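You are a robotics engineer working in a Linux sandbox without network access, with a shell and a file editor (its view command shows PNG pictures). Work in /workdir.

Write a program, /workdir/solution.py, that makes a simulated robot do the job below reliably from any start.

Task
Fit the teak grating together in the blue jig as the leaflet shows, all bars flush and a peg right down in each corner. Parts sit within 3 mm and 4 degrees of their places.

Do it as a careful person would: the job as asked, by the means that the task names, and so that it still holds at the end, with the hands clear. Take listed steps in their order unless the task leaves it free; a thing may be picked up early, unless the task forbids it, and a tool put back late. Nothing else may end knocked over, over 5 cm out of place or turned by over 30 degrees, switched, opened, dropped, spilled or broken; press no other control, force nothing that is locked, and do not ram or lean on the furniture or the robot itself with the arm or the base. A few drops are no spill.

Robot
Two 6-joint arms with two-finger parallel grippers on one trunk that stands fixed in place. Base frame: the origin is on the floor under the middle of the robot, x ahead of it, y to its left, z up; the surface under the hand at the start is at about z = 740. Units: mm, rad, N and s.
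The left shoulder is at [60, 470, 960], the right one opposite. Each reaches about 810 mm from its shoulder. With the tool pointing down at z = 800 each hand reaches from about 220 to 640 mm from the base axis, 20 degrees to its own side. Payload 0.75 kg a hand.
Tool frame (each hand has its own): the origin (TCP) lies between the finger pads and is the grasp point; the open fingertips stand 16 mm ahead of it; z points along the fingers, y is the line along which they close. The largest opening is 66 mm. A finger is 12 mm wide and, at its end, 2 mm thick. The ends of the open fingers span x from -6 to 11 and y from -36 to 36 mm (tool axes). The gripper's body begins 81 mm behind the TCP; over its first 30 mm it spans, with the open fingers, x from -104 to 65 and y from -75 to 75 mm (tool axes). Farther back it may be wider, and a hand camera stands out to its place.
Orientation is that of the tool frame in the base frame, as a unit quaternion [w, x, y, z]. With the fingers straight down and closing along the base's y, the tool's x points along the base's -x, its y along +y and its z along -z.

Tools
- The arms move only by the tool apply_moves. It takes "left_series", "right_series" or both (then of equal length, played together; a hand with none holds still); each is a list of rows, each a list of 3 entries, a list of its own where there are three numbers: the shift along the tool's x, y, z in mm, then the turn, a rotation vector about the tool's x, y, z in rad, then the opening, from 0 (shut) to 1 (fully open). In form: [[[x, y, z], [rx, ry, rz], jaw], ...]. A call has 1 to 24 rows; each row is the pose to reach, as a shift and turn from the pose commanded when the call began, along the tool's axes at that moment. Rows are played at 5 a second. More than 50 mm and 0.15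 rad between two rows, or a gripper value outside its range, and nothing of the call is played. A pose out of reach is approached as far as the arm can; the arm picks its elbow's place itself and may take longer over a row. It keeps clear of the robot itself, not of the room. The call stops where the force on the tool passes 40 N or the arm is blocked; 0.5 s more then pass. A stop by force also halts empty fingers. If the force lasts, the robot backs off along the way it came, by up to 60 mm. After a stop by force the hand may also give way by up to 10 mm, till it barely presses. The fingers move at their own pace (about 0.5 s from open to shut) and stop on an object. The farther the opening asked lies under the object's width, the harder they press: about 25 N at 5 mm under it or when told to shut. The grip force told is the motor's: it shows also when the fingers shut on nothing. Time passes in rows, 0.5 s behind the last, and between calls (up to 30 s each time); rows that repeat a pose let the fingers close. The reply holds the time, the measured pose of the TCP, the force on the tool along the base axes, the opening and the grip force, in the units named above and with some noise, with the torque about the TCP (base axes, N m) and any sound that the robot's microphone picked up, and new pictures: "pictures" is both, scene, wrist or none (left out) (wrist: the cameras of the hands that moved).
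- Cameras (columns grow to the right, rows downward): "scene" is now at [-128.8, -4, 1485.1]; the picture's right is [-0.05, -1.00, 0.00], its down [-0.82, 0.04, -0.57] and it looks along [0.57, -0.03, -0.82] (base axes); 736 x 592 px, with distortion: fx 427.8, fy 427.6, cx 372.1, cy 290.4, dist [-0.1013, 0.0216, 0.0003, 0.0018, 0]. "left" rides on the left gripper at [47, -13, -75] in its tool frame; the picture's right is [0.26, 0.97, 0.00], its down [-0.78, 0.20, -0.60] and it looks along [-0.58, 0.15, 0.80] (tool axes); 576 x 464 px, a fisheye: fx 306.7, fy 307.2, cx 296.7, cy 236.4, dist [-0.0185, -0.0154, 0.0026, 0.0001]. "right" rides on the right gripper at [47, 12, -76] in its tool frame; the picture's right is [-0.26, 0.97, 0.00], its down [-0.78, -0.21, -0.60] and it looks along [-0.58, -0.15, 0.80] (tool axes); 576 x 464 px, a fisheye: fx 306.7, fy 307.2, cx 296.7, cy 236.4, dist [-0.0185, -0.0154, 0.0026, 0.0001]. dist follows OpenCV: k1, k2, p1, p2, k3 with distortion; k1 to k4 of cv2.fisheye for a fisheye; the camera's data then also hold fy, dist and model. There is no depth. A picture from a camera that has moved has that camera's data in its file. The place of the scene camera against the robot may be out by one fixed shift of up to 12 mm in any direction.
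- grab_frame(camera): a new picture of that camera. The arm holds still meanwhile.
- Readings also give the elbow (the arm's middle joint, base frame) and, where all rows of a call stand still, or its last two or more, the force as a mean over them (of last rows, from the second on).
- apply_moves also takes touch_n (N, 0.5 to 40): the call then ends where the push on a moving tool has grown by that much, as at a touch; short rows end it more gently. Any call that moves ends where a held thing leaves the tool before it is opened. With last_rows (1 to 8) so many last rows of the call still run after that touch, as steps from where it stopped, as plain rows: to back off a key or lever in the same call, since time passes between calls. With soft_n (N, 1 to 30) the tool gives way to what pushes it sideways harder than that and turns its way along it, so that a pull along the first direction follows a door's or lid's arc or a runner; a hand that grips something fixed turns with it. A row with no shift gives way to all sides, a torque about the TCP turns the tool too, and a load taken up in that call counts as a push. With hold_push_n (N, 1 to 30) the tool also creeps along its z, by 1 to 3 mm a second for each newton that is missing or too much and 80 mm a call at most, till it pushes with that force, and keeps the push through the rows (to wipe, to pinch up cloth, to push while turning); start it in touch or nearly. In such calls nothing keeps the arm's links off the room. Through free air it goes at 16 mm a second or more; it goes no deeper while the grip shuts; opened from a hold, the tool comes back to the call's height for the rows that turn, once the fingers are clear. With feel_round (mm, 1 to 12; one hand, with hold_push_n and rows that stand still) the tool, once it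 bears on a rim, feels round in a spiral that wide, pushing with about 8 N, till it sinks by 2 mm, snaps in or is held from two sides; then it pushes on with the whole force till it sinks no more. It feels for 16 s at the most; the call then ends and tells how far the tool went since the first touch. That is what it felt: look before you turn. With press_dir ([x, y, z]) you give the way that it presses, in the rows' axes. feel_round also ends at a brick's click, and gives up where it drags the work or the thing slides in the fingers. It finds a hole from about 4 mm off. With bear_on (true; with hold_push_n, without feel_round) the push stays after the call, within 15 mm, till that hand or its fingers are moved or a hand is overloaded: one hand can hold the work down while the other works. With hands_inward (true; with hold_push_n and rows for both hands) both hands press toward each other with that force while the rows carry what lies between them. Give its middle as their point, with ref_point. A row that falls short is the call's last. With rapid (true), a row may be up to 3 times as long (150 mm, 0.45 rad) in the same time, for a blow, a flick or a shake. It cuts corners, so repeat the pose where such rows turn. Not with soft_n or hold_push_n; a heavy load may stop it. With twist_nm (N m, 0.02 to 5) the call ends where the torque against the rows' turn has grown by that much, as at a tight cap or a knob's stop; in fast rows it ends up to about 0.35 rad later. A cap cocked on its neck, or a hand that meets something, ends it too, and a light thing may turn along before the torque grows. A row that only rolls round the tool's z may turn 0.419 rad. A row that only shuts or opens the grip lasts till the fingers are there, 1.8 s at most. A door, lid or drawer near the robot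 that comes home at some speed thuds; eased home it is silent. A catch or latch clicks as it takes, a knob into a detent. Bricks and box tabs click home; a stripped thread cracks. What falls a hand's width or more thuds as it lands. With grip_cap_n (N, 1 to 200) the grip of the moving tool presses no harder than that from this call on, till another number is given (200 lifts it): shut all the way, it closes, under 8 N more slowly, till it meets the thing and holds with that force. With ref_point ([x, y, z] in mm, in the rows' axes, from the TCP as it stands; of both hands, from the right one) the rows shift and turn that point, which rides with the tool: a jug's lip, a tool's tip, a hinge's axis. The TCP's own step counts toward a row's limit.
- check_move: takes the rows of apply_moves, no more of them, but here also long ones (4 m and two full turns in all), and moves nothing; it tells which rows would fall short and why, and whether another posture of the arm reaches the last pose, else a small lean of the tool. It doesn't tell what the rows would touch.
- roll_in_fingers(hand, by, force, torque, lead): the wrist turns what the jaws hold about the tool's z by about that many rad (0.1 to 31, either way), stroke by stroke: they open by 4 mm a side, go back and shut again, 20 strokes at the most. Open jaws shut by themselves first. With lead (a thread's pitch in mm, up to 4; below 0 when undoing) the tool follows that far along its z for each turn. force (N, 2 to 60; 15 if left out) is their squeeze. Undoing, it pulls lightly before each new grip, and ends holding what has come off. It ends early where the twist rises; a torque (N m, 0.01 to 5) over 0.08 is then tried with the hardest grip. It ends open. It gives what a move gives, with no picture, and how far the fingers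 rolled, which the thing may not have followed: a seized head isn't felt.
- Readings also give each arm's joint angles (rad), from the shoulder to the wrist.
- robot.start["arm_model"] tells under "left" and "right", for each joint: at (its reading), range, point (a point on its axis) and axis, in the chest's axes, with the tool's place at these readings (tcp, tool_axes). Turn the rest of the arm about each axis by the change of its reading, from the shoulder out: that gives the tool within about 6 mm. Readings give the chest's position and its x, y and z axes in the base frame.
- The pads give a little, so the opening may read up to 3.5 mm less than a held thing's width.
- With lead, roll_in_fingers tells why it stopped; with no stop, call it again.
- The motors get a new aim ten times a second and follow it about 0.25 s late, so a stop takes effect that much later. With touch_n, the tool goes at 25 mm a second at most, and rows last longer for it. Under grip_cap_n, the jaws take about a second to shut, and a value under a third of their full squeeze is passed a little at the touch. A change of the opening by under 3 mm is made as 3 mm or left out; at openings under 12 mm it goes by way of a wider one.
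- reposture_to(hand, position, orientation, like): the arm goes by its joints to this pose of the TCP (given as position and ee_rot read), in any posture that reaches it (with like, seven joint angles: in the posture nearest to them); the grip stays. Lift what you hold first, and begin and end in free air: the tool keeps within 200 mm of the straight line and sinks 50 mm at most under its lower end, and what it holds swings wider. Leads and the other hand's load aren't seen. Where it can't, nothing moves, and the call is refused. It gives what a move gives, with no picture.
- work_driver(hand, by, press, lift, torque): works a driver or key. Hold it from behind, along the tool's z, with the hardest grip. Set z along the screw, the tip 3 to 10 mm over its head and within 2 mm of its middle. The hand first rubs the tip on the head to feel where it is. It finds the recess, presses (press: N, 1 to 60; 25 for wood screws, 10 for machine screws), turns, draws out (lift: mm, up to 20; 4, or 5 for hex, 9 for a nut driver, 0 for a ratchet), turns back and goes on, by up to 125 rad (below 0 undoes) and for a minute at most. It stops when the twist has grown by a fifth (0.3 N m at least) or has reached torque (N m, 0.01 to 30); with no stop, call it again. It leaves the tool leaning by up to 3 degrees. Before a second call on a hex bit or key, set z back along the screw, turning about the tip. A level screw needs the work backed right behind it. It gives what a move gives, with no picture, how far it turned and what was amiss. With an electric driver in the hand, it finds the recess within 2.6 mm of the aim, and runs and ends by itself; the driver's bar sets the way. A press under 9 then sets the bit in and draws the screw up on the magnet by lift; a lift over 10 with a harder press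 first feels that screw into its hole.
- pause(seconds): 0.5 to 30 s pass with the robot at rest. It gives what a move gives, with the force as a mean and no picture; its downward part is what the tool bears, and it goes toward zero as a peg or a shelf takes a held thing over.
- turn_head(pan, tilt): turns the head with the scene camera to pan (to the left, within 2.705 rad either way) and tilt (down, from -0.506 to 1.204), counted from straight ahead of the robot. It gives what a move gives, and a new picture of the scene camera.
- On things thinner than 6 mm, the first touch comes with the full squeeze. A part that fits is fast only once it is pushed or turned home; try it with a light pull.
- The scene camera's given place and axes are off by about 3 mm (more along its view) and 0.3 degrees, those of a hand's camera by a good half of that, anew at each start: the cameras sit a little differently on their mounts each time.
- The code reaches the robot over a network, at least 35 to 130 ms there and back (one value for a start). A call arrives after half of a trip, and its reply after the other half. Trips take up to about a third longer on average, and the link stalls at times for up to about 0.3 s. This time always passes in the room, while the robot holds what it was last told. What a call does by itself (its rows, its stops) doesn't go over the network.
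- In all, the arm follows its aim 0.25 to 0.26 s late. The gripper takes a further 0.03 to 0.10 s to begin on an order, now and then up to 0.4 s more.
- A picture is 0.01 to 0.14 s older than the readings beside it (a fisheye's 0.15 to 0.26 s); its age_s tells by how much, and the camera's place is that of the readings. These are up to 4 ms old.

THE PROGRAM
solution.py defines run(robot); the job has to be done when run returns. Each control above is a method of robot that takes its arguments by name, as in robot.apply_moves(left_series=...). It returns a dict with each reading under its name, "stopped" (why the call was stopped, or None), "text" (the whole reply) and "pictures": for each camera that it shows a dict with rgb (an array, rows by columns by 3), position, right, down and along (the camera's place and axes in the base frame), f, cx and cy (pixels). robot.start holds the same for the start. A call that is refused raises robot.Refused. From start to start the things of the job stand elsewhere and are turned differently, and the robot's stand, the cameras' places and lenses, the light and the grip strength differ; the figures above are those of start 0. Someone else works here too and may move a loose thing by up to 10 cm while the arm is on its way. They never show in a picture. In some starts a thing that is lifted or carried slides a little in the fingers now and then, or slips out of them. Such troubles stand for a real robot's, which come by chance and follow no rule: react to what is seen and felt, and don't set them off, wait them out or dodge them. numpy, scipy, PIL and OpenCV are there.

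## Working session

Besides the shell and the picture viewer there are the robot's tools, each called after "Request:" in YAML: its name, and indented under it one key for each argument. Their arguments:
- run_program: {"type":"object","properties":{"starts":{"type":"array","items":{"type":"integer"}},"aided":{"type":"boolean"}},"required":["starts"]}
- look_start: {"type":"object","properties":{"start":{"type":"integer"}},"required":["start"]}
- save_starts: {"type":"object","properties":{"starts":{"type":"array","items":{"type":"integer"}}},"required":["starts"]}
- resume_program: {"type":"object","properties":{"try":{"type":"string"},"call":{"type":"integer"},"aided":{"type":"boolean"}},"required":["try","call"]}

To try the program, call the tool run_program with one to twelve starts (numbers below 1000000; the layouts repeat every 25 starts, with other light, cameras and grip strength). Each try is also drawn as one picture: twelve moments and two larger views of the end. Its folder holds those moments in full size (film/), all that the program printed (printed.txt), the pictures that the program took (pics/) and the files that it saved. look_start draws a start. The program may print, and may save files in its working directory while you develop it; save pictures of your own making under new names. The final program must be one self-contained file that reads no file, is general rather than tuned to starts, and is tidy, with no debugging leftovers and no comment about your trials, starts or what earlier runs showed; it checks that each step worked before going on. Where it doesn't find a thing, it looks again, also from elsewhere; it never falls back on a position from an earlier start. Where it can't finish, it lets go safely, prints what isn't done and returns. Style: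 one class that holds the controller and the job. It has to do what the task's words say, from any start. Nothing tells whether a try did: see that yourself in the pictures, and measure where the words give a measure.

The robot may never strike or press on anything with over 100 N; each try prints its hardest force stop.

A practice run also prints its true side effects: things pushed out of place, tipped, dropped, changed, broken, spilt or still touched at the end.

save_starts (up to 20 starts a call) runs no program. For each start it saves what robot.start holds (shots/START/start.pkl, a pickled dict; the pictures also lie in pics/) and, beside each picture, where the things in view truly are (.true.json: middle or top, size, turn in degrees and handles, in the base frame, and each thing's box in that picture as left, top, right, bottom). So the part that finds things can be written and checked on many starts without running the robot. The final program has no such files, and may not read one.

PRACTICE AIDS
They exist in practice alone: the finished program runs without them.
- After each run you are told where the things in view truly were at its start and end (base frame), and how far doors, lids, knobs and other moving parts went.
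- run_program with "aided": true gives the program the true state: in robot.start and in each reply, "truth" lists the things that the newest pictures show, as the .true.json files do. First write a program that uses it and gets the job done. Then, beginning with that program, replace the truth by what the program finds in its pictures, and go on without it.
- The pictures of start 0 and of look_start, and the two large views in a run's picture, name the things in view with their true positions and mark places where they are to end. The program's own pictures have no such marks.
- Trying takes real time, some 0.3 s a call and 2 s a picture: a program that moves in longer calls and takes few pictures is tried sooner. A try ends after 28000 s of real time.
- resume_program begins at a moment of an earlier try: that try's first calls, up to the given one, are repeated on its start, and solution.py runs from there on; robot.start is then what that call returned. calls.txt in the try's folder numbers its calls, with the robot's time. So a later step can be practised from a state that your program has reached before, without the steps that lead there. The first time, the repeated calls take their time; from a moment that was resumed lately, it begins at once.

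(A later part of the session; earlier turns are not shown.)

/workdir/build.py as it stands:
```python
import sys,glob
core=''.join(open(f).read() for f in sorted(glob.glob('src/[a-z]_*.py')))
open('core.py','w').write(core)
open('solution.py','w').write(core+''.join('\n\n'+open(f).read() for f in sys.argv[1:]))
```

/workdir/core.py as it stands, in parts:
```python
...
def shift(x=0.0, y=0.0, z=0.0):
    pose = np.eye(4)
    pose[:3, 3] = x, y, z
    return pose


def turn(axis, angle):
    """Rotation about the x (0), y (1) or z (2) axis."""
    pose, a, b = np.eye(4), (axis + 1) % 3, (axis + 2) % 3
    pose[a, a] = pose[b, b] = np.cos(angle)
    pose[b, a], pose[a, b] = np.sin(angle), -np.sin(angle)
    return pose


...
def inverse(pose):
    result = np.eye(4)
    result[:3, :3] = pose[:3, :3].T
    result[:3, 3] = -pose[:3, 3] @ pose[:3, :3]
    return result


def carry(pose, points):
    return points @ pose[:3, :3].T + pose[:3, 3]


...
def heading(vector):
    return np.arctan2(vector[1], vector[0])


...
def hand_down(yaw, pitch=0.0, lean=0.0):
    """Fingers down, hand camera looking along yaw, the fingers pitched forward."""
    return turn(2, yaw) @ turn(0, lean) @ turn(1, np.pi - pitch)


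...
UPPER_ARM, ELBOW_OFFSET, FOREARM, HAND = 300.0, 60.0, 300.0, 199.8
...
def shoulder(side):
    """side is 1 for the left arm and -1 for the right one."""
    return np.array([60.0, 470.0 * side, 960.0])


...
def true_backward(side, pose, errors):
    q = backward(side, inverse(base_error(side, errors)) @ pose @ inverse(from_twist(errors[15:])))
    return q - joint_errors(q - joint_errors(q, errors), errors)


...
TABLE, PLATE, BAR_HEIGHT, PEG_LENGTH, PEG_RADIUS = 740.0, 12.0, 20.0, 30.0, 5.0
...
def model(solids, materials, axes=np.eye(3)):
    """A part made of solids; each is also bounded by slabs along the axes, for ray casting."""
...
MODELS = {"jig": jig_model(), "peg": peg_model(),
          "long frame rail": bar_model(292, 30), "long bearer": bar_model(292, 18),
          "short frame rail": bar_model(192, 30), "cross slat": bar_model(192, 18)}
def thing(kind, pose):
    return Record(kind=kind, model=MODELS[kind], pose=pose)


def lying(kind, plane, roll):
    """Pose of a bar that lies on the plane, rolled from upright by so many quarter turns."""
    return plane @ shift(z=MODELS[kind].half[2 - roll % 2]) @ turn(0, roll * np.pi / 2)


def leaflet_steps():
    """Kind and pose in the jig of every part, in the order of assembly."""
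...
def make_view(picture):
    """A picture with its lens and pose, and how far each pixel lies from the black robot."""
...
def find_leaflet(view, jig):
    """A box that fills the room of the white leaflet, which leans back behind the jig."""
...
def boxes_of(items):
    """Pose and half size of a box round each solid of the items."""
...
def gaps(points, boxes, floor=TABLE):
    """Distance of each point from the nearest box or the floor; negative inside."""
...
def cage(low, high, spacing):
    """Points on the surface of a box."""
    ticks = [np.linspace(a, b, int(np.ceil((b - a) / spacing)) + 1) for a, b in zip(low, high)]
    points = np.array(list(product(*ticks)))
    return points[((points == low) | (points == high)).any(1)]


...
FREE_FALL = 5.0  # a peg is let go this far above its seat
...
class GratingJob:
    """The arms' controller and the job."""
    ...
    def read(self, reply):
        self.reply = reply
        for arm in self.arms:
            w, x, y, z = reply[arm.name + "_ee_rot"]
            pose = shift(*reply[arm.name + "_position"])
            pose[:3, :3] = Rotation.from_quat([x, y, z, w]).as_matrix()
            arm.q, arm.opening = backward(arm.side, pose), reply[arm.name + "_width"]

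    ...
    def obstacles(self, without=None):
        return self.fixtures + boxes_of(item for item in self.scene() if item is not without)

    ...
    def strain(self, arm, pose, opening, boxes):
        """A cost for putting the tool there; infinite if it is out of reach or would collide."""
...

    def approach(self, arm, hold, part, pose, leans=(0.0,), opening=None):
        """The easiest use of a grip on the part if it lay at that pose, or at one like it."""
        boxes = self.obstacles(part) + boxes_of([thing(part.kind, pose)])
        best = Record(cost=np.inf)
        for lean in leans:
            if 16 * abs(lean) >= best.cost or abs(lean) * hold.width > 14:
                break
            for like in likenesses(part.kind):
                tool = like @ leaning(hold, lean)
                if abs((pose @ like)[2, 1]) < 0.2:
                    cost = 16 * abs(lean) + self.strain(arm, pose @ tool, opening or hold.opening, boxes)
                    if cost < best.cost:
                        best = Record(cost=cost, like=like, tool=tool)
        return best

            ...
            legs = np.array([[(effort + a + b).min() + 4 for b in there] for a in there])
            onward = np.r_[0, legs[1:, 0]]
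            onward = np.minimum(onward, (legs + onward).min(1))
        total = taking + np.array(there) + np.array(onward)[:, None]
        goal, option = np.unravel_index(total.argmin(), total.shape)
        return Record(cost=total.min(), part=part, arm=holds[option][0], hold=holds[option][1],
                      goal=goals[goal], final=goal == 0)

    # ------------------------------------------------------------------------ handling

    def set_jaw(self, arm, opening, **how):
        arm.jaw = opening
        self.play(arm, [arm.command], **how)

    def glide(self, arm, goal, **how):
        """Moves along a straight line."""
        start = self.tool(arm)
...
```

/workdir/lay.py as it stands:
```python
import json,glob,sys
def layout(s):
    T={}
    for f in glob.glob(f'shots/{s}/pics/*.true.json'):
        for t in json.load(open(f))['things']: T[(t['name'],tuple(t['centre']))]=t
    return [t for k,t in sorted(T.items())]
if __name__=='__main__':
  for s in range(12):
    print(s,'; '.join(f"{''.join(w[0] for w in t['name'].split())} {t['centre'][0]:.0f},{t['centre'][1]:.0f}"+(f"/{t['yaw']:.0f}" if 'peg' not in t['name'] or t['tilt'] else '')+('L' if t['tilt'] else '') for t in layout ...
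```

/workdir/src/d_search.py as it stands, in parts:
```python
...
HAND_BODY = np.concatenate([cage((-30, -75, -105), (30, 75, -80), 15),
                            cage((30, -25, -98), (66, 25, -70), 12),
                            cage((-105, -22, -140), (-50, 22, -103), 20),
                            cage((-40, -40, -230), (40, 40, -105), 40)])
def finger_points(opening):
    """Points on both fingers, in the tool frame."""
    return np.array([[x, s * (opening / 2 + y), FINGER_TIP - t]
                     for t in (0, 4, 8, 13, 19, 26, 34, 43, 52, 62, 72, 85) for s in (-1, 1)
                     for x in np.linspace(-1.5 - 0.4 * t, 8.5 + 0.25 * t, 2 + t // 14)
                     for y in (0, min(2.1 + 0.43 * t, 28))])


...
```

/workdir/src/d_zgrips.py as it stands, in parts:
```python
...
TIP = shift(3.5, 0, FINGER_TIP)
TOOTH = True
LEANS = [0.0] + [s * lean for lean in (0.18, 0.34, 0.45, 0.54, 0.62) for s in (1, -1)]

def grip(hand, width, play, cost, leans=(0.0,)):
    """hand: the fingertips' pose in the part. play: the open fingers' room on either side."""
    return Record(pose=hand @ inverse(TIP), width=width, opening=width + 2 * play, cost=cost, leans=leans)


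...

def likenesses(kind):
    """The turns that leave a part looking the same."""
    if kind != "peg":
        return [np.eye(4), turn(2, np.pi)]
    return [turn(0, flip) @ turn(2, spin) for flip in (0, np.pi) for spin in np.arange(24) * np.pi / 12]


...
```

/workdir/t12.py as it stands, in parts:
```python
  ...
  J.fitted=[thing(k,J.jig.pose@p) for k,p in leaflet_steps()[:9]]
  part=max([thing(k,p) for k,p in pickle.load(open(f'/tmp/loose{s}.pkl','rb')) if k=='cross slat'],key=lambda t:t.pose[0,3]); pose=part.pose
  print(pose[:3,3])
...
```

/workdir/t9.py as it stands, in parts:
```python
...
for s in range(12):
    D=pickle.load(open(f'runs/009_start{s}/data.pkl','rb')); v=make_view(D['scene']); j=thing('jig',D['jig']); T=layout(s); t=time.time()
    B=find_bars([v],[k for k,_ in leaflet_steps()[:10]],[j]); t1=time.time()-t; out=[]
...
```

```bash
cd /workdir && python - <<'E'
def sub(f,a,b,n=1):
    s=open(f).read(); assert s.count(a)>=1,(f,a); open(f,'w').write(s.replace(a,b) if n==0 else s.replace(a,b,n))
def between(f,a,b,new):
    s=open(f).read(); i=s.index(a); j=s.index(b,i); open(f,'w').write(s[:i]+new+s[j:])
G='src/d_zgrips.py'
between(G,'def grip(','def likenesses(','''def grip(hand, width, play, cost, face=np.eye(4), leans=(0.0,)):
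    """face: the level frame, in the part, of the side it is taken from. hand: the fingertips' pose
    in that frame. play: the open fingers' room on either side."""
    return Record(pose=face @ hand @ inverse(TIP), face=face, width=width, opening=width + 2 * play,
                  cost=cost, leans=leans)


def grips_for(kind, rolls):
    """The ways to hold a part, for a bar while it lies in these rolls; pitching the hand gains reach."""
    half = MODELS[kind].half
    if kind == "peg":
        grips = [grip(shift(z=half[2] - 9) @ hand_down(0, pitch), 2 * PEG_RADIUS, 7, 3 * abs(pitch - 0.2))
                 for pitch in (0.2, 0.35, 0.5, 0.65, 0.78, -0.78)]
        return grips + [grip(shift(x=2.5) @ hand_down(0, np.pi / 2), 2 * PEG_RADIUS, 7, 2)]
    offsets = [(100, 0.3), (50, 0), (0, 0.5)] if half[0] > 100 else [(50, 0), (0, 1.5)]
    grips = [grip(shift(4 * np.sin(pitch) - offset, 0, 0.5) @ hand_down(0, pitch), 2 * half[1 + roll % 2], 6,
                  cost + 2 * pitch, turn(0, -roll * np.pi / 2) @ turn(2, yaw) @ shift(z=half[2 - roll % 2] - 10),
                  LEANS)
             for roll in rolls for yaw in (0, np.pi)[:1 + roll % 2]
             for offset, cost in offsets for pitch in (0.05, 0.25, 0.45, 0.62, 0.75)]
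    if half[0] > 100 and TOOTH:
        grips += [grip(shift(offset, 3 * np.sin(pitch), 2 + 5 * np.sin(pitch)) @ hand_down(np.pi / 2, pitch),
                       31.2, 4.5, 4 + abs(offset) / 100 + 2 * pitch)
                  for offset in (-100, -50, 0, 50, 100) for pitch in (0.2, 0.45, 0.65, 0.8)]
    return grips


def leaning(hold, lean):
    """The tool's pose in a bar that it takes with the hand leant over sideways.

    The lower finger reaches well down the bar's side; the jaws then roll the bar into line.
    """
    pivot = hold.face @ shift(y=-np.sign(lean) * hold.width / 2)
    return pivot @ shift(z=-min(12 * abs(lean), 4.5)) @ turn(0, lean) @ inverse(pivot) @ hold.pose


def roll_of(part):
    """By how many quarter turns a bar lies rolled over, either way."""
    return 0 if part.kind == "peg" else round(abs(heading(part.pose[2, [2, 1]])) / (np.pi / 2))


def tipping(kind, plane, roll):
    """A bar on its edge, halfway to lying on the plane in that roll; the hand holds it from +y."""
    edge = plane @ shift(y=-MODELS[kind].half[1 + roll % 2])
    return edge @ turn(0, np.pi / 4) @ inverse(edge) @ lying(kind, plane, roll)


''')
F='src/f_job.py'
between(F,'    def approach(','    # ------------------------------------------------------------------------ handling','''    def approach(self, arm, hold, part, pose, leans=(0.0,), opening=None, slant=0.5):
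        """The easiest use of a grip on the part if it lay at that pose, or at one like it.

        slant is the steepest that the line between the jaws may be, before any lean is added.
        """
        likes = [like for like in likenesses(part.kind)
                 if abs((pose @ like @ hold.pose)[2, 1]) < (0.2 if part.kind == "peg" else slant)
                 and (pose @ like @ hold.pose)[2, 2] < -0.5]
        boxes = likes and self.obstacles(part) + boxes_of([thing(part.kind, pose)])
        best = Record(cost=np.inf)
        for lean, like in product(leans, likes):
            if 16 * abs(lean) >= best.cost or abs(lean) * hold.width > 14:
                break
            tool = like @ leaning(hold, lean)
            cost = 16 * abs(lean) + self.strain(arm, pose @ tool, opening or hold.opening, boxes)
            if cost < best.cost:
                best = Record(cost=cost, like=like, tool=tool)
        return best

    def clearings(self, part):
        """Level frames on the bare table: the roomiest for each arm, range and heading."""
        boxes, (low, high), planes = self.obstacles(part), self.area, []
        spine = np.linspace(-1, 1, 15)[:, None] * [part.model.half.max(), 0, 0]
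        for arm, distance, yaw in product(self.arms, (370, 470, 570), np.arange(4) * np.pi / 4):
            options = [shift(*shoulder(arm.side)[:2], TABLE) @ turn(2, -arm.side * bearing) @ shift(distance)
                       @ turn(2, yaw) for bearing in np.arange(-0.2, 1.3, 0.03)]
            points = np.array([carry(option, spine) for option in options])
            room = gaps(points.reshape(-1, 3) + [0, 0, 5], boxes, TABLE - 70).reshape(len(options), -1).min(1)
            room *= ((points[..., :2] > low) & (points[..., :2] < high)).all((1, 2))
            if room.max() > 30:
                planes.append(options[room.argmax()])
        return planes

    def resting_places(self, part):
        """Free places to set the part down for another grip or the other hand.

        Each is the pose in which it is let go and the pose in which it then lies.
        """
        kind, planes = part.kind, self.clearings(part)
        if kind == "peg":
            spots = [self.jig.pose @ shift(x, 168, PLATE + PEG_LENGTH / 2) for x in (0, 50, -50)]
            spots += [plane @ shift(z=PEG_RADIUS) @ turn(1, np.pi / 2) for plane in planes]
        else:
            planes += [plane for length, plane in self.vacated if length == part.model.half[0]]
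            tops = ([shift(0, y, PLATE + 8) for y in (50, 0)] if kind.startswith("long") else
                    [shift(x, 81, PLATE + BAR_HEIGHT) for x in (0, 40, -40)])
            spots = [lying(kind, plane, 0) for plane in [self.jig.pose @ top for top in tops] + planes]
        places = [(spot, spot) for spot in spots]
        for roll, plane, yaw in product(range(roll_of(part)), planes, (0, np.pi)):
            plane = plane @ turn(2, yaw)
            places.append((tipping(kind, plane, roll), lying(kind, plane, roll)))
        others = boxes_of(item for item in self.loose if item is not part)
        skin = cage(-part.model.half, part.model.half, 10)
        return [place for place in places if gaps(carry(place[1], skin), others, -np.inf).min() > 8]

    @staticmethod
    def present_hold(arm):
        return Record(**{**vars(arm.hold), "pose": inverse(arm.grip)})

    def plan(self, part, place, arm=None):
        """The first leg of the cheapest way to the part's place, maybe by resting places.

        With an arm given, that leg uses the grip in which this arm now holds the part.
        """
        holds = list(product(self.arms, grips_for(part.kind, range(roll_of(part) + 1))))
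        if arm:
            holds.append((arm, self.present_hold(arm)))
        effort = np.array([hold.cost for _, hold in holds])

        def costs(pose, snug=False, slant=0.5):
            return np.array([self.approach(hand, hold, part, pose, opening=snug and hold.width + 5,
                                           slant=slant).cost for hand, hold in holds])
        if arm:
            taking = np.r_[np.full(len(holds) - 1, np.inf), 0]
        else:
            taking = effort + [self.approach(*option, part, part.pose, option[1].leans).cost for option in holds]
        places = [(shift(z=FREE_FALL * (part.kind == "peg")) @ place, place)]
        giving, onward = [costs(places[0][0], snug=True)], [0.0]
        if 8 < (taking + giving[0]).min() and np.isfinite(taking.min()):
            places += self.resting_places(part)
            retaking = [costs(rest) for _, rest in places]
            sideways = np.array([abs(hold.pose[0, 1]) < 0.5 for _, hold in holds])
            giving += [again if release is rest else np.where(sideways, costs(release, True, 0.85), np.inf)
                       for (release, rest), again in zip(places[1:], retaking[1:])]
            legs = np.array([(effort + again + giving).min(1) + 4 for again in retaking])
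            onward = np.r_[0, legs[1:, 0]]
            for _ in range(2):
                onward = np.minimum(onward, (legs + onward).min(1))
        total = taking + np.array(giving) + np.array(onward)[:, None]
        goal, option = np.unravel_index(total.argmin(), total.shape)
        return Record(cost=total.min(), part=part, arm=holds[option][0], hold=holds[option][1],
                      release=places[goal][0], rest=places[goal][1], final=goal == 0)

''')
E
cat > t11.py <<'E'
import core
from core import *
import pickle,time,sys
np.set_printoptions(linewidth=200,suppress=True,precision=1)
def setup(s):
    D=pickle.load(open(f'runs/009_start{s}/data.pkl','rb')); v=make_view(D['scene'])
    J=GratingJob(Record(start=D['start'])); J.jig=thing('jig',D['jig']); J.fixtures=[find_leaflet(v,J.jig)]
    for a,b in zip(J.arms,D['arms']): a.errors=b.errors.copy(); a.errors[6:9]*=[1.8,1.35,1]
    J.loose=[thing(k,p) for k,p in pickle.load(open(f'/tmp/loose{s}.pkl','rb'))]
    pts=np.concatenate([carry(p.pose,cage(-p.model.half,p.model.half,999)) for p in J.loose])[:,:2]; J.area=pts.min(0),pts.max(0)
    return J
def chain(J,parts,place):
    o=''
    for k in range(6):
        plan=min([J.plan(p,place) for p in parts],key=lambda p:p.cost); parts=[plan.part]; kind=plan.part.kind
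        if not np.isfinite(plan.cost): o+='FAIL'; break
        h=inverse(plan.hold.face)@plan.hold.pose@TIP; lean=(plan.part.pose@J.approach(plan.arm,plan.hold,plan.part,plan.part.pose,plan.hold.leans).tool)[2,1]
        o+=f"{plan.arm.name[0].upper()}{'t' if plan.hold.width==31.2 else ''}{abs(h[0,3]):.0f}/{np.arctan2(h[0,2]+h[1,2],-h[2,2]):.2f}"+(f"l{abs(lean):.2f}" if abs(lean)>.05 else '')+f"({plan.cost:.0f})"
        p=plan.part.pose
        if kind!='peg' and p[2,3]<757: J.vacated.append((plan.part.model.half[0],shift(*p[:2,3],TABLE)@turn(2,heading(p[:2,0]))))
        plan.part.pose=plan.rest
        if plan.final: break
        o+='>' if plan.release is plan.rest else '^'
    return plan,o
if __name__=='__main__':
  core.TOOTH=int(sys.argv[1]); ROLL=int(sys.argv[2])
  for s in map(int,sys.argv[3:]):
    J=setup(s); t=time.time(); out=[]
    for kind,place in leaflet_steps():
        place=J.jig.pose@place; parts=[p for p in J.loose if p.kind==kind]
        if ROLL:
            if kind=='peg': break
            parts=[min([J.plan(p,place) for p in parts],key=lambda p:p.cost).part]
            parts[0].pose=lying(kind,shift(z=-10)@parts[0].pose,ROLL)
        plan,o=chain(J,parts,place)
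        if ROLL: o=''.join(c for c in o if c in 'LRt^>')+o[o.find('('):o.find(')')+1]+('FAIL' if 'FAIL' in o else '')
        plan.part.pose=place; J.loose=[p for p in J.loose if p is not plan.part]; J.fitted.append(plan.part); out.append(o)
    if not ROLL: out=[o if '>' in o or 'F' in o or 'l' in o or 't' in o else o[0] for o in out]
    print(s,J.jig.pose[:2,3].round(),f'{time.time()-t:.0f}s',' '.join(out[:4]),'|',' '.join(out[4:10]),'|',' '.join(out[10:]),flush=True)
E
python build.py; cp /tmp/loose*.pkl v/; export OMP_NUM_THREADS=1; (python t11.py 0 0 0 1 2 3 4 5 > /tmp/a.txt & python t11.py 0 0 6 7 8 9 10 11 > /tmp/b.txt; wait); cat /tmp/a.txt /tmp/b.txt
```

```text
0 [516. -58.] 23s L100/0.05(10)>R47/0.75(5) L L98/0.45(8)>R49/0.25(2) L | R50/0.05(6)>L50/0.05(2) R R50/0.05(8)>L49/0.25(3) R R R49/0.25l0.33(9) | L R L R
1 [ 479. -105.] 21s L100/0.05(7)>R50/0.05(2) L L L | R R50/0.05l0.33(8) R R R R | L R R R2/1.57(14)>R0/0.78(5)
2 [575.  -5.] 19s FAIL L FAIL L | R49/0.25(7)>L50/0.05(2) R R50/0.05(7)>L49/0.25(3) R50/0.05(7)>L48/0.45(2) R R50/0.05l0.58(16) | L R L R
3 [520. -56.] 18s L100/0.05(10)>R47/0.75(5) L L98/0.45(8)>R49/0.25(2) L | R50/0.05(6)>L50/0.05(2) R50/0.05l0.33(8) R50/0.05(7)>L49/0.25(3) R R R | L R L R
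4 [571. -18.] 19s FAIL L FAIL L | R49/0.25(7)>L50/0.05(2) R R50/0.05(7)>L49/0.25(3) R50/0.05(8)>L48/0.45(3) R R50/0.05l0.58(16) | L R L R
5 [520.  42.] 18s FAIL L L L | R50/0.05(6)>L50/0.05(2) R50/0.05l0.18(5) R50/0.05(6)>L50/0.05(2) R50/0.05(6)>L50/0.05(2) R R | L R L R
6 [468.  90.] 18s L L L L | R50/0.05(7)>L50/0.05(2) R50/0.05l0.18(5) L R50/0.05(6)>L50/0.05(1) R R | L R L L
7 [574.  -7.] 23s FAIL L FAIL L | R49/0.25(7)>L50/0.05(2) R R50/0.05(7)>L49/0.25(3) R50/0.05(9)>L48/0.45(4) R R50/0.05l0.43(11) | L R L L0/0.78(9)>R0/0.20(0)
8 [580.  89.] 20s FAIL L L L | R48/0.45(7)>L50/0.05(2) R R48/0.45(7)>L50/0.05(2) R48/0.45(7)>L50/0.05(2) R48/0.45(8)>L49/0.25(2) FAIL | L R L L
9 [528.  42.] 22s FAIL L L L | R50/0.05(6)>L50/0.05(2) R R50/0.05(6)>L50/0.05(2) R50/0.05(6)>L50/0.05(2) R R49/0.25l0.33(11) | L R L L
10 [ 470. -104.] 19s L100/0.05(7)>R50/0.05(2) L L L47/0.75l0.18(7) | R R R R R R | L R R R2/1.57(14)>R0/0.78(5)
11 [519. -60.] 21s L100/0.05(11)>R47/0.75(6) L L L50/0.05(7)>L48/0.45(3) | R50/0.05(6)>L50/0.05(2) R R50/0.05(8)>L49/0.25(3) R R R50/0.05l0.43(11) | L R L R
```

```bash
cd /workdir && export OMP_NUM_THREADS=1; (python t11.py 1 0 2 4 5 > /tmp/a.txt & python t11.py 1 0 7 8 9 > /tmp/b.txt; wait); cat /tmp/a.txt /tmp/b.txt; python lay.py | cut -c1-330
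```

```text
2 [575.  -5.] 22s Lt100/0.80(11) L Lt100/0.45(9) L | R49/0.25(7)>L50/0.05(2) R R50/0.05(7)>L49/0.25(3) R50/0.05(7)>L48/0.45(2) R R50/0.05l0.58(16) | L R L R
4 [571. -18.] 21s Lt100/0.80(12) L Lt100/0.45(10) L | R49/0.25(7)>L50/0.05(2) R R50/0.05(7)>L49/0.25(3) R50/0.05(8)>L48/0.45(3) R R50/0.05l0.58(16) | L R L R
5 [520.  42.] 18s Lt100/0.45(9) L L L | R50/0.05(6)>L50/0.05(2) R50/0.05l0.18(5) R50/0.05(6)>L50/0.05(2) R50/0.05(6)>L50/0.05(2) R R | L R L R
7 [574.  -7.] 23s Lt100/0.80(13) L Lt100/0.65(10) L | R49/0.25(7)>L50/0.05(2) R R50/0.05(7)>L49/0.25(3) R50/0.05(9)>L48/0.45(4) R R50/0.05l0.43(11) | L R L L0/0.78(9)>R0/0.20(0)
8 [580.  89.] 20s Lt100/0.45(9) L L L | R48/0.45(7)>L50/0.05(2) R R48/0.45(7)>L50/0.05(2) R48/0.45(7)>L50/0.05(2) R48/0.45(8)>L49/0.25(2) FAIL | L R L L
9 [528.  42.] 20s Lt100/0.45(9) L L L | R50/0.05(6)>L50/0.05(2) R R50/0.05(6)>L50/0.05(2) R50/0.05(6)>L50/0.05(2) R R49/0.25l0.33(11) | L R L L
0 cs 330,-278/-89; cs 462,-420/-93; cs 514,-415/-90; cs 752,-430/-46; lb 367,254/80; lb 620,349/20; lfr 544,458/178; lfr 566,219/5; op 326,-124; op 348,15; op 381,-53; op 486,-279; sfr 406,-381/-91; sfr 573,-386/-85
1 cs 277,-472/-80; cs 464,-442/75; cs 577,-469/85; cs 626,-448/-88; lb 495,97/4; lb 525,356/32; lfr 445,177/-2; lfr 448,233/1; op 258,-52; op 283,28; op 324,-239; op 334,-57/-90L; sfr 379,-463/-96; sfr 685,-346/97
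2 cs 375,-439/88; cs 377,-147/94; cs 520,-304/84; cs 718,-204/105; lb 527,207/-5; lb 581,469/-13; lfr 550,280/0; lfr 584,338/-5; op 371,-4; op 415,-174; op 430,-117; op 434,115; sfr 438,-300/-89; sfr 602,-357/-102
3 cs 314,-240/87; cs 460,-419/-100; cs 569,-267/177; cs 573,-408/-76; lb 511,350/5; lb 546,146/-1; lfr 457,453/1; lfr 566,265/-174; op 306,-83; op 331,118; op 359,120; op 384,-128; sfr 389,-354/-87; sfr 709,-373/-91
4 cs 401,-241/-88; cs 522,-313/-85; cs 641,-387/-98; cs 743,-321/-87; lb 549,215/-1; lb 591,176/178; lfr 510,276/-4; lfr 681,466/162; op 358,43; op 369,-15; op 372,129; op 444,9; sfr 452,-360/-88; sfr 579,-415/-85
5 cs 343,-243/-95; cs 457,-261/-90; cs 555,-371/-73; cs 580,-228/8; lb 554,474/-19; lb 568,249/-169; lfr 499,327/0; lfr 506,384/0; op 304,127; op 328,78; op 358,149; op 375,-33; sfr 398,-297/-93; sfr 654,-391/-81
6 cs 260,-81/-88; cs 480,-251/-95; cs 533,-215/-95; cs 592,-259/-101; lb 503,305/5; lb 519,540/-11; lfr 457,444/0; lfr 470,371/-2; op 268,222; op 317,73; op 318,260; op 343,18; sfr 360,-343/-130; sfr 667,-315/-93
7 cs 374,-237/-107; cs 507,-366/-95; cs 562,-309/-88; cs 700,-292/-77; lb 593,446/176; lb 597,202/1; lfr 526,340/-2; lfr 657,264/0; op 350,-89; op 374,-13; op 423,216; op 444,72; sfr 451,-298/-92; sfr 611,-377/-88
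8 cs 397,-168/88; cs 508,-230/-90; cs 570,-289/-88; cs 735,-257/89; lb 497,518/-177; lb 574,297/-6; lfr 505,439/0; lfr 560,384/-1; op 338,96; op 349,181; op 364,-27; op 425,185; sfr 466,-255/-89; sfr 642,-207/-107
9 cs 323,-282/-97; cs 452,-294/-93; cs 495,-246/88; cs 692,-337/107; lb 457,251/-4; lb 522,554/-150; lfr 455,330/0; lfr 499,414/0; op 303,183; op 307,148; op 309,39; op 310,10; sfr 401,-268/-94; sfr 588,-243/-77
10 cs 286,-445/-90; cs 432,-342/-167; cs 454,-490/88; cs 704,-355/19; lb 494,323/-12; lb 503,105/-4; lfr 421,243/3; lfr 459,177/1; op 266,-9; op 271,-70; op 321,-80; op 327,-176/-90L; sfr 353,-532/-87; sfr 583,-474/20
11 cs 299,-352/-91; cs 429,-367/-93; cs 513,-496/-76; cs 724,-441/-85; lb 470,147/-175; lb 514,314/-25; lfr 457,205/0; lfr 529,426/3; op 296,-103; op 328,-228; op 368,12; op 391,-124; sfr 361,-374/-98; sfr 591,-339/-89
```

```bash
cd /workdir && cat > t16.py <<'E'
from t11 import *
J=setup(8); p=max([p for p in J.loose if p.kind=='cross slat'],key=lambda p:p.pose[0,3]); J.loose=[p]; arm=J.arms[1]
print(p.pose[:3,3],arm.errors[:9]*1000,arm.errors[9:12])
boxes=J.obstacles(p)+boxes_of([p])
for hold in grips_for(p.kind,[0])[:3]:
  for lean in (0.45,0.54,0.62,0.7,-0.45,-0.54,-0.62,-.7):
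    for like in likenesses(p.kind):
        T=p.pose@like@leaning(hold,lean)
        w=np.linalg.norm(T[:3,3]-HAND*T[:3,2]-shoulder(-1))
        if w>640 or hold.cost>.6: continue
        q=true_backward(-1,T,arm.errors)
        print(round(hold.cost,2),lean,'w',round(w),q.round(2).tolist(),'fingers',gaps(carry(T,finger_points(hold.opening)),boxes).min().round(1),'body',gaps(carry(T,HAND_BODY),boxes).min().round(1))
E
python t16.py
```

```text
[ 754.  -261.7  750. ] [ 12.3  19.6 -25.9 -42.  -22.2  25.8   2.1  -0.7   4.2] [6.3 0.7 4.1]
0.1 0.54 w 639 [0.42, 1.4, 0.22, -0.26, 1.09, 2.08] fingers 1.4 body 54.5
0.1 0.62 w 626 [0.43, 1.41, 0.22, -0.31, 1.01, 2.13] fingers 1.0 body 45.8
0.1 0.7 w 614 [0.44, 1.43, 0.22, -0.38, 0.93, 2.18] fingers 0.5 body 36.9
0.1 -0.45 w 617 [0.24, 1.39, 0.22, -0.02, 1.11, -1.34] fingers 1.5 body 55.0
0.1 -0.54 w 600 [0.24, 1.21, 0.61, -0.07, 0.81, -1.29] fingers 1.4 body 54.5
0.1 -0.62 w 586 [0.25, 1.13, 0.8, -0.14, 0.63, -1.23] fingers 1.0 body 45.8
0.1 -0.7 w 573 [0.26, 1.08, 0.94, -0.24, 0.47, -1.12] fingers 0.5 body 36.9
0.5 0.7 w 637 [0.5, 1.43, 0.22, -0.59, 1.09, 2.34] fingers -0.3 body 30.7
0.5 -0.45 w 611 [0.17, 1.33, 0.36, 0.25, 1.01, -1.54] fingers 1.3 body 44.8
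0.5 -0.54 w 594 [0.17, 1.17, 0.71, 0.28, 0.73, -1.61] fingers 0.7 body 42.4
0.5 -0.62 w 580 [0.18, 1.11, 0.87, 0.31, 0.56, -1.67] fingers 0.2 body 39.2
0.5 -0.7 w 567 [0.18, 1.07, 0.99, 0.37, 0.4, -1.75] fingers -0.3 body 30.7
```

```bash
cd /workdir && cat >> t16.py <<'E'
print([(round(h.cost,1),round(J.approach(arm,h,p,p.pose,h.leans).cost,1)) for h in grips_for(p.kind,[0])])
place=J.jig.pose@leaflet_steps()[9][1]
print([[round(J.approach(a,h,p,place).cost,1) for h in grips_for(p.kind,[0])] for a in J.arms])
print(J.plan(p,place).cost, J.fixtures[0][0][:3,3],J.fixtures[0][1])
J=setup(8); print([(q.kind[:7],q.pose[:2,3].round()) for q in J.loose])
E
python t16.py | tail -4; python - <<'E'
import pickle
D=pickle.load(open('/workdir/shots/0/start.pkl','rb')); print([ (j['range']) for j in D['arm_model']['left']['joints']] if 'joints' in D['arm_model']['left'] else D['arm_model']['left'])
E
```

```text
[(0.1, np.float64(13.3)), (0.5, np.float64(13.7)), (0.9, inf), (1.2, inf), (1.5, inf), (1.6, inf), (2.0, inf), (2.4, inf), (2.7, inf), (3.0, inf)]
[[inf, inf, inf, inf, inf, inf, inf, inf, inf, inf], [inf, inf, inf, inf, inf, inf, inf, inf, inf, inf]]
inf [957.5 180.5 797.4] [100.  229.4 220. ]
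[('long be', array([510., 520.])), ('cross s', array([ 586., -294.])), ('cross s', array([ 409., -171.])), ('long fr', array([518., 441.])), ('long be', array([588., 299.])), ('cross s', array([ 754., -262.])), ('long fr', array([573., 387.])), ('cross s', array([ 522., -234.])), ('short f', array([ 659., -211.])), ('short f', array([ 479., -260.])), ('peg', array([379., -27.])), ('peg', array([439., 184.])), ('peg', array([363., 180.])), ('peg', array([353.,  95.]))]
{'at': [1.0561, 0.30473, 0.0, 1.16047, 0.00209, 1.68843, 1.05366], 'range': [[-3.05433, 3.05433], [-1.81514, 1.22173], [0.0, 0.0], [0.03491, 3.10669], [-3.05433, 3.05433], [-1.8326, 2.19911], [-3.05433, 3.05433]], 'point': [[60.0, 470.0, -48.0], [60.0, 470.0, 0.0], [60.0, 470.0, 0.0], [132.3, 342.2, 268.3], [230.2, 169.1, 289.4], [279.1, 82.5, 299.9], [278.3, 83.5, 195.1]], 'axis': [[0.0, 0.0, -1.0], [0.8705, 0.4922, 0.0], [0.0, 0.0, 0.0], [0.8705, 0.4922, 0.0], [-0.4895, 0.8656, -0.1053], [0.8706, 0.492, -0.0021], [0.0078, -0.0096, 0.9999]], 'slides': [False, False, False, False, False, False, False], 'tcp': [277.6, 84.4, 100.1], 'tool_axes': [[-1.0, 0.0019, 0.007], [0.0019, 1.0, 0.0095], [-0.007, 0.0096, -0.9999]]}
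```

```bash
cd /workdir && cat > t16.py <<'E'
from t11 import *
J=setup(8); J.loose=[]; S=leaflet_steps(); J.fitted=[thing(k,J.jig.pose@p) for k,p in S[:9]]
p=thing('cross slat',J.jig.pose@S[9][1]); print(p.pose[:3,3])
boxes=J.obstacles(p)+boxes_of([p])
for arm in J.arms:
 for hold in grips_for(p.kind,[0])[:5]:
    for like in likenesses(p.kind):
        T=p.pose@like@hold.pose
        w=np.linalg.norm(T[:3,3]-HAND*T[:3,2]-shoulder(arm.side))
        if w>640: continue
        q=true_backward(arm.side,T,arm.errors)
        print(arm.name,round(hold.cost,2),'w',round(w),q.round(2).tolist(),'fingers',gaps(carry(T,finger_points(23)),boxes).min().round(1),'body',gaps(carry(T,HAND_BODY),boxes).min().round(1))
E
python t16.py
```

```text
[579.9  14.5 762. ]
left 0.5 w 620 [0.84, 1.34, 0.22, -0.22, 1.43, 0.79] fingers 1.3 body 59.9
left 0.9 w 594 [0.89, 1.15, 0.66, -0.42, 1.09, 0.97] fingers 0.4 body 46.6
left 1.24 w 574 [0.94, 1.07, 0.89, -0.66, 0.91, 1.21] fingers 0.3 body 37.5
left 1.5 w 562 [0.97, 1.04, 1.0, -0.89, 0.84, 1.42] fingers -1.4 body 32.0
right 0.9 w 616 [0.9, 1.36, 0.22, -0.32, 1.32, 0.94] fingers 0.4 body 46.6
right 1.24 w 597 [0.94, 1.18, 0.64, -0.54, 1.04, 1.16] fingers 0.3 body 37.5
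right 1.5 w 585 [0.97, 1.14, 0.79, -0.75, 0.93, 1.36] fingers -1.4 body 32.0
```

```bash
cd /workdir && python - <<'E'
def sub(f,a,b,n=1):
    s=open(f).read(); assert s.count(a)>=1,(f,a); open(f,'w').write(s.replace(a,b) if n==0 else s.replace(a,b,n))
G='src/d_zgrips.py'
sub(G,'''    grips = [grip(shift(4 * np.sin(pitch) - offset, 0, 0.5) @ hand_down(0, pitch), 2 * half[1 + roll % 2], 6,
                  cost + 2 * pitch, turn(0, -roll * np.pi / 2) @ turn(2, yaw) @ shift(z=half[2 - roll % 2] - 10),
                  LEANS)
''','''    grips = [grip(shift(10 * pitch - offset, 0, 0.5 + 1.5 * pitch) @ hand_down(0, pitch),
                  2 * half[1 + roll % 2], 6, cost + 2 * pitch,
                  turn(0, -roll * np.pi / 2) @ turn(2, yaw) @ shift(z=half[2 - roll % 2] - 10), LEANS)
''')
E
python build.py; export OMP_NUM_THREADS=1; (python t11.py 1 0 0 2 4 7 8 > /tmp/a.txt & python t11.py 1 1 0 2 8 > /tmp/b.txt; wait); cat /tmp/a.txt /tmp/b.txt
```

```text
0 [516. -58.] 13s L100/0.05(9)>R96/0.45(4) L L L | R50/0.05(6)>L50/0.05(2) R R R R R46/0.45l0.18(8) | L R L R
2 [575.  -5.] 21s Lt100/0.80(11) L Lt100/0.45(9) L | R48/0.25(7)>L50/0.05(2) R R50/0.05(7)>L48/0.25(3) R R R50/0.05l0.58(16) | L R L R
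4 [571. -18.] 20s Lt100/0.80(12) L Lt100/0.45(10) L | R48/0.25(7)>L50/0.05(2) R R50/0.05(7)>L48/0.25(3) R R R50/0.05l0.58(16) | L R L R
7 [574.  -7.] 22s Lt100/0.80(13) L Lt100/0.65(10) L | R48/0.25(7)>L50/0.05(2) R R50/0.05(7)>L48/0.25(3) R R R50/0.05l0.43(11) | L R L L0/0.78(9)>R0/0.20(0)
8 [580.  89.] 24s Lt100/0.45(9) L L L | R46/0.45(7)>L50/0.05(2) R R46/0.45(7)>L50/0.05(2) L R46/0.45(8)>L48/0.25(2) R50/0.05l0.58(29)>R46/0.45(11)>L46/0.45(6) | L R L L
0 [516. -58.] 71s Lt(11) L^L(7) L^L(12) L^L(8) | R^R>L(23) R^R(7) R^R(9) R^R(7) R^R(7) R^R(13) | 
2 [575.  -5.] 65s Lt(12) L^L(7) Lt(10) L^L(8) | R^R>L(12) R^R(7) R^R>L(12) R^R(11) R^R(9) LFAIL | 
8 [580.  89.] 49s Lt(9) L^L(7) L^L(9) L^L(7) | LFAIL LFAIL R^R>L(13) R^L(11) R^L(11) LFAIL | 
```

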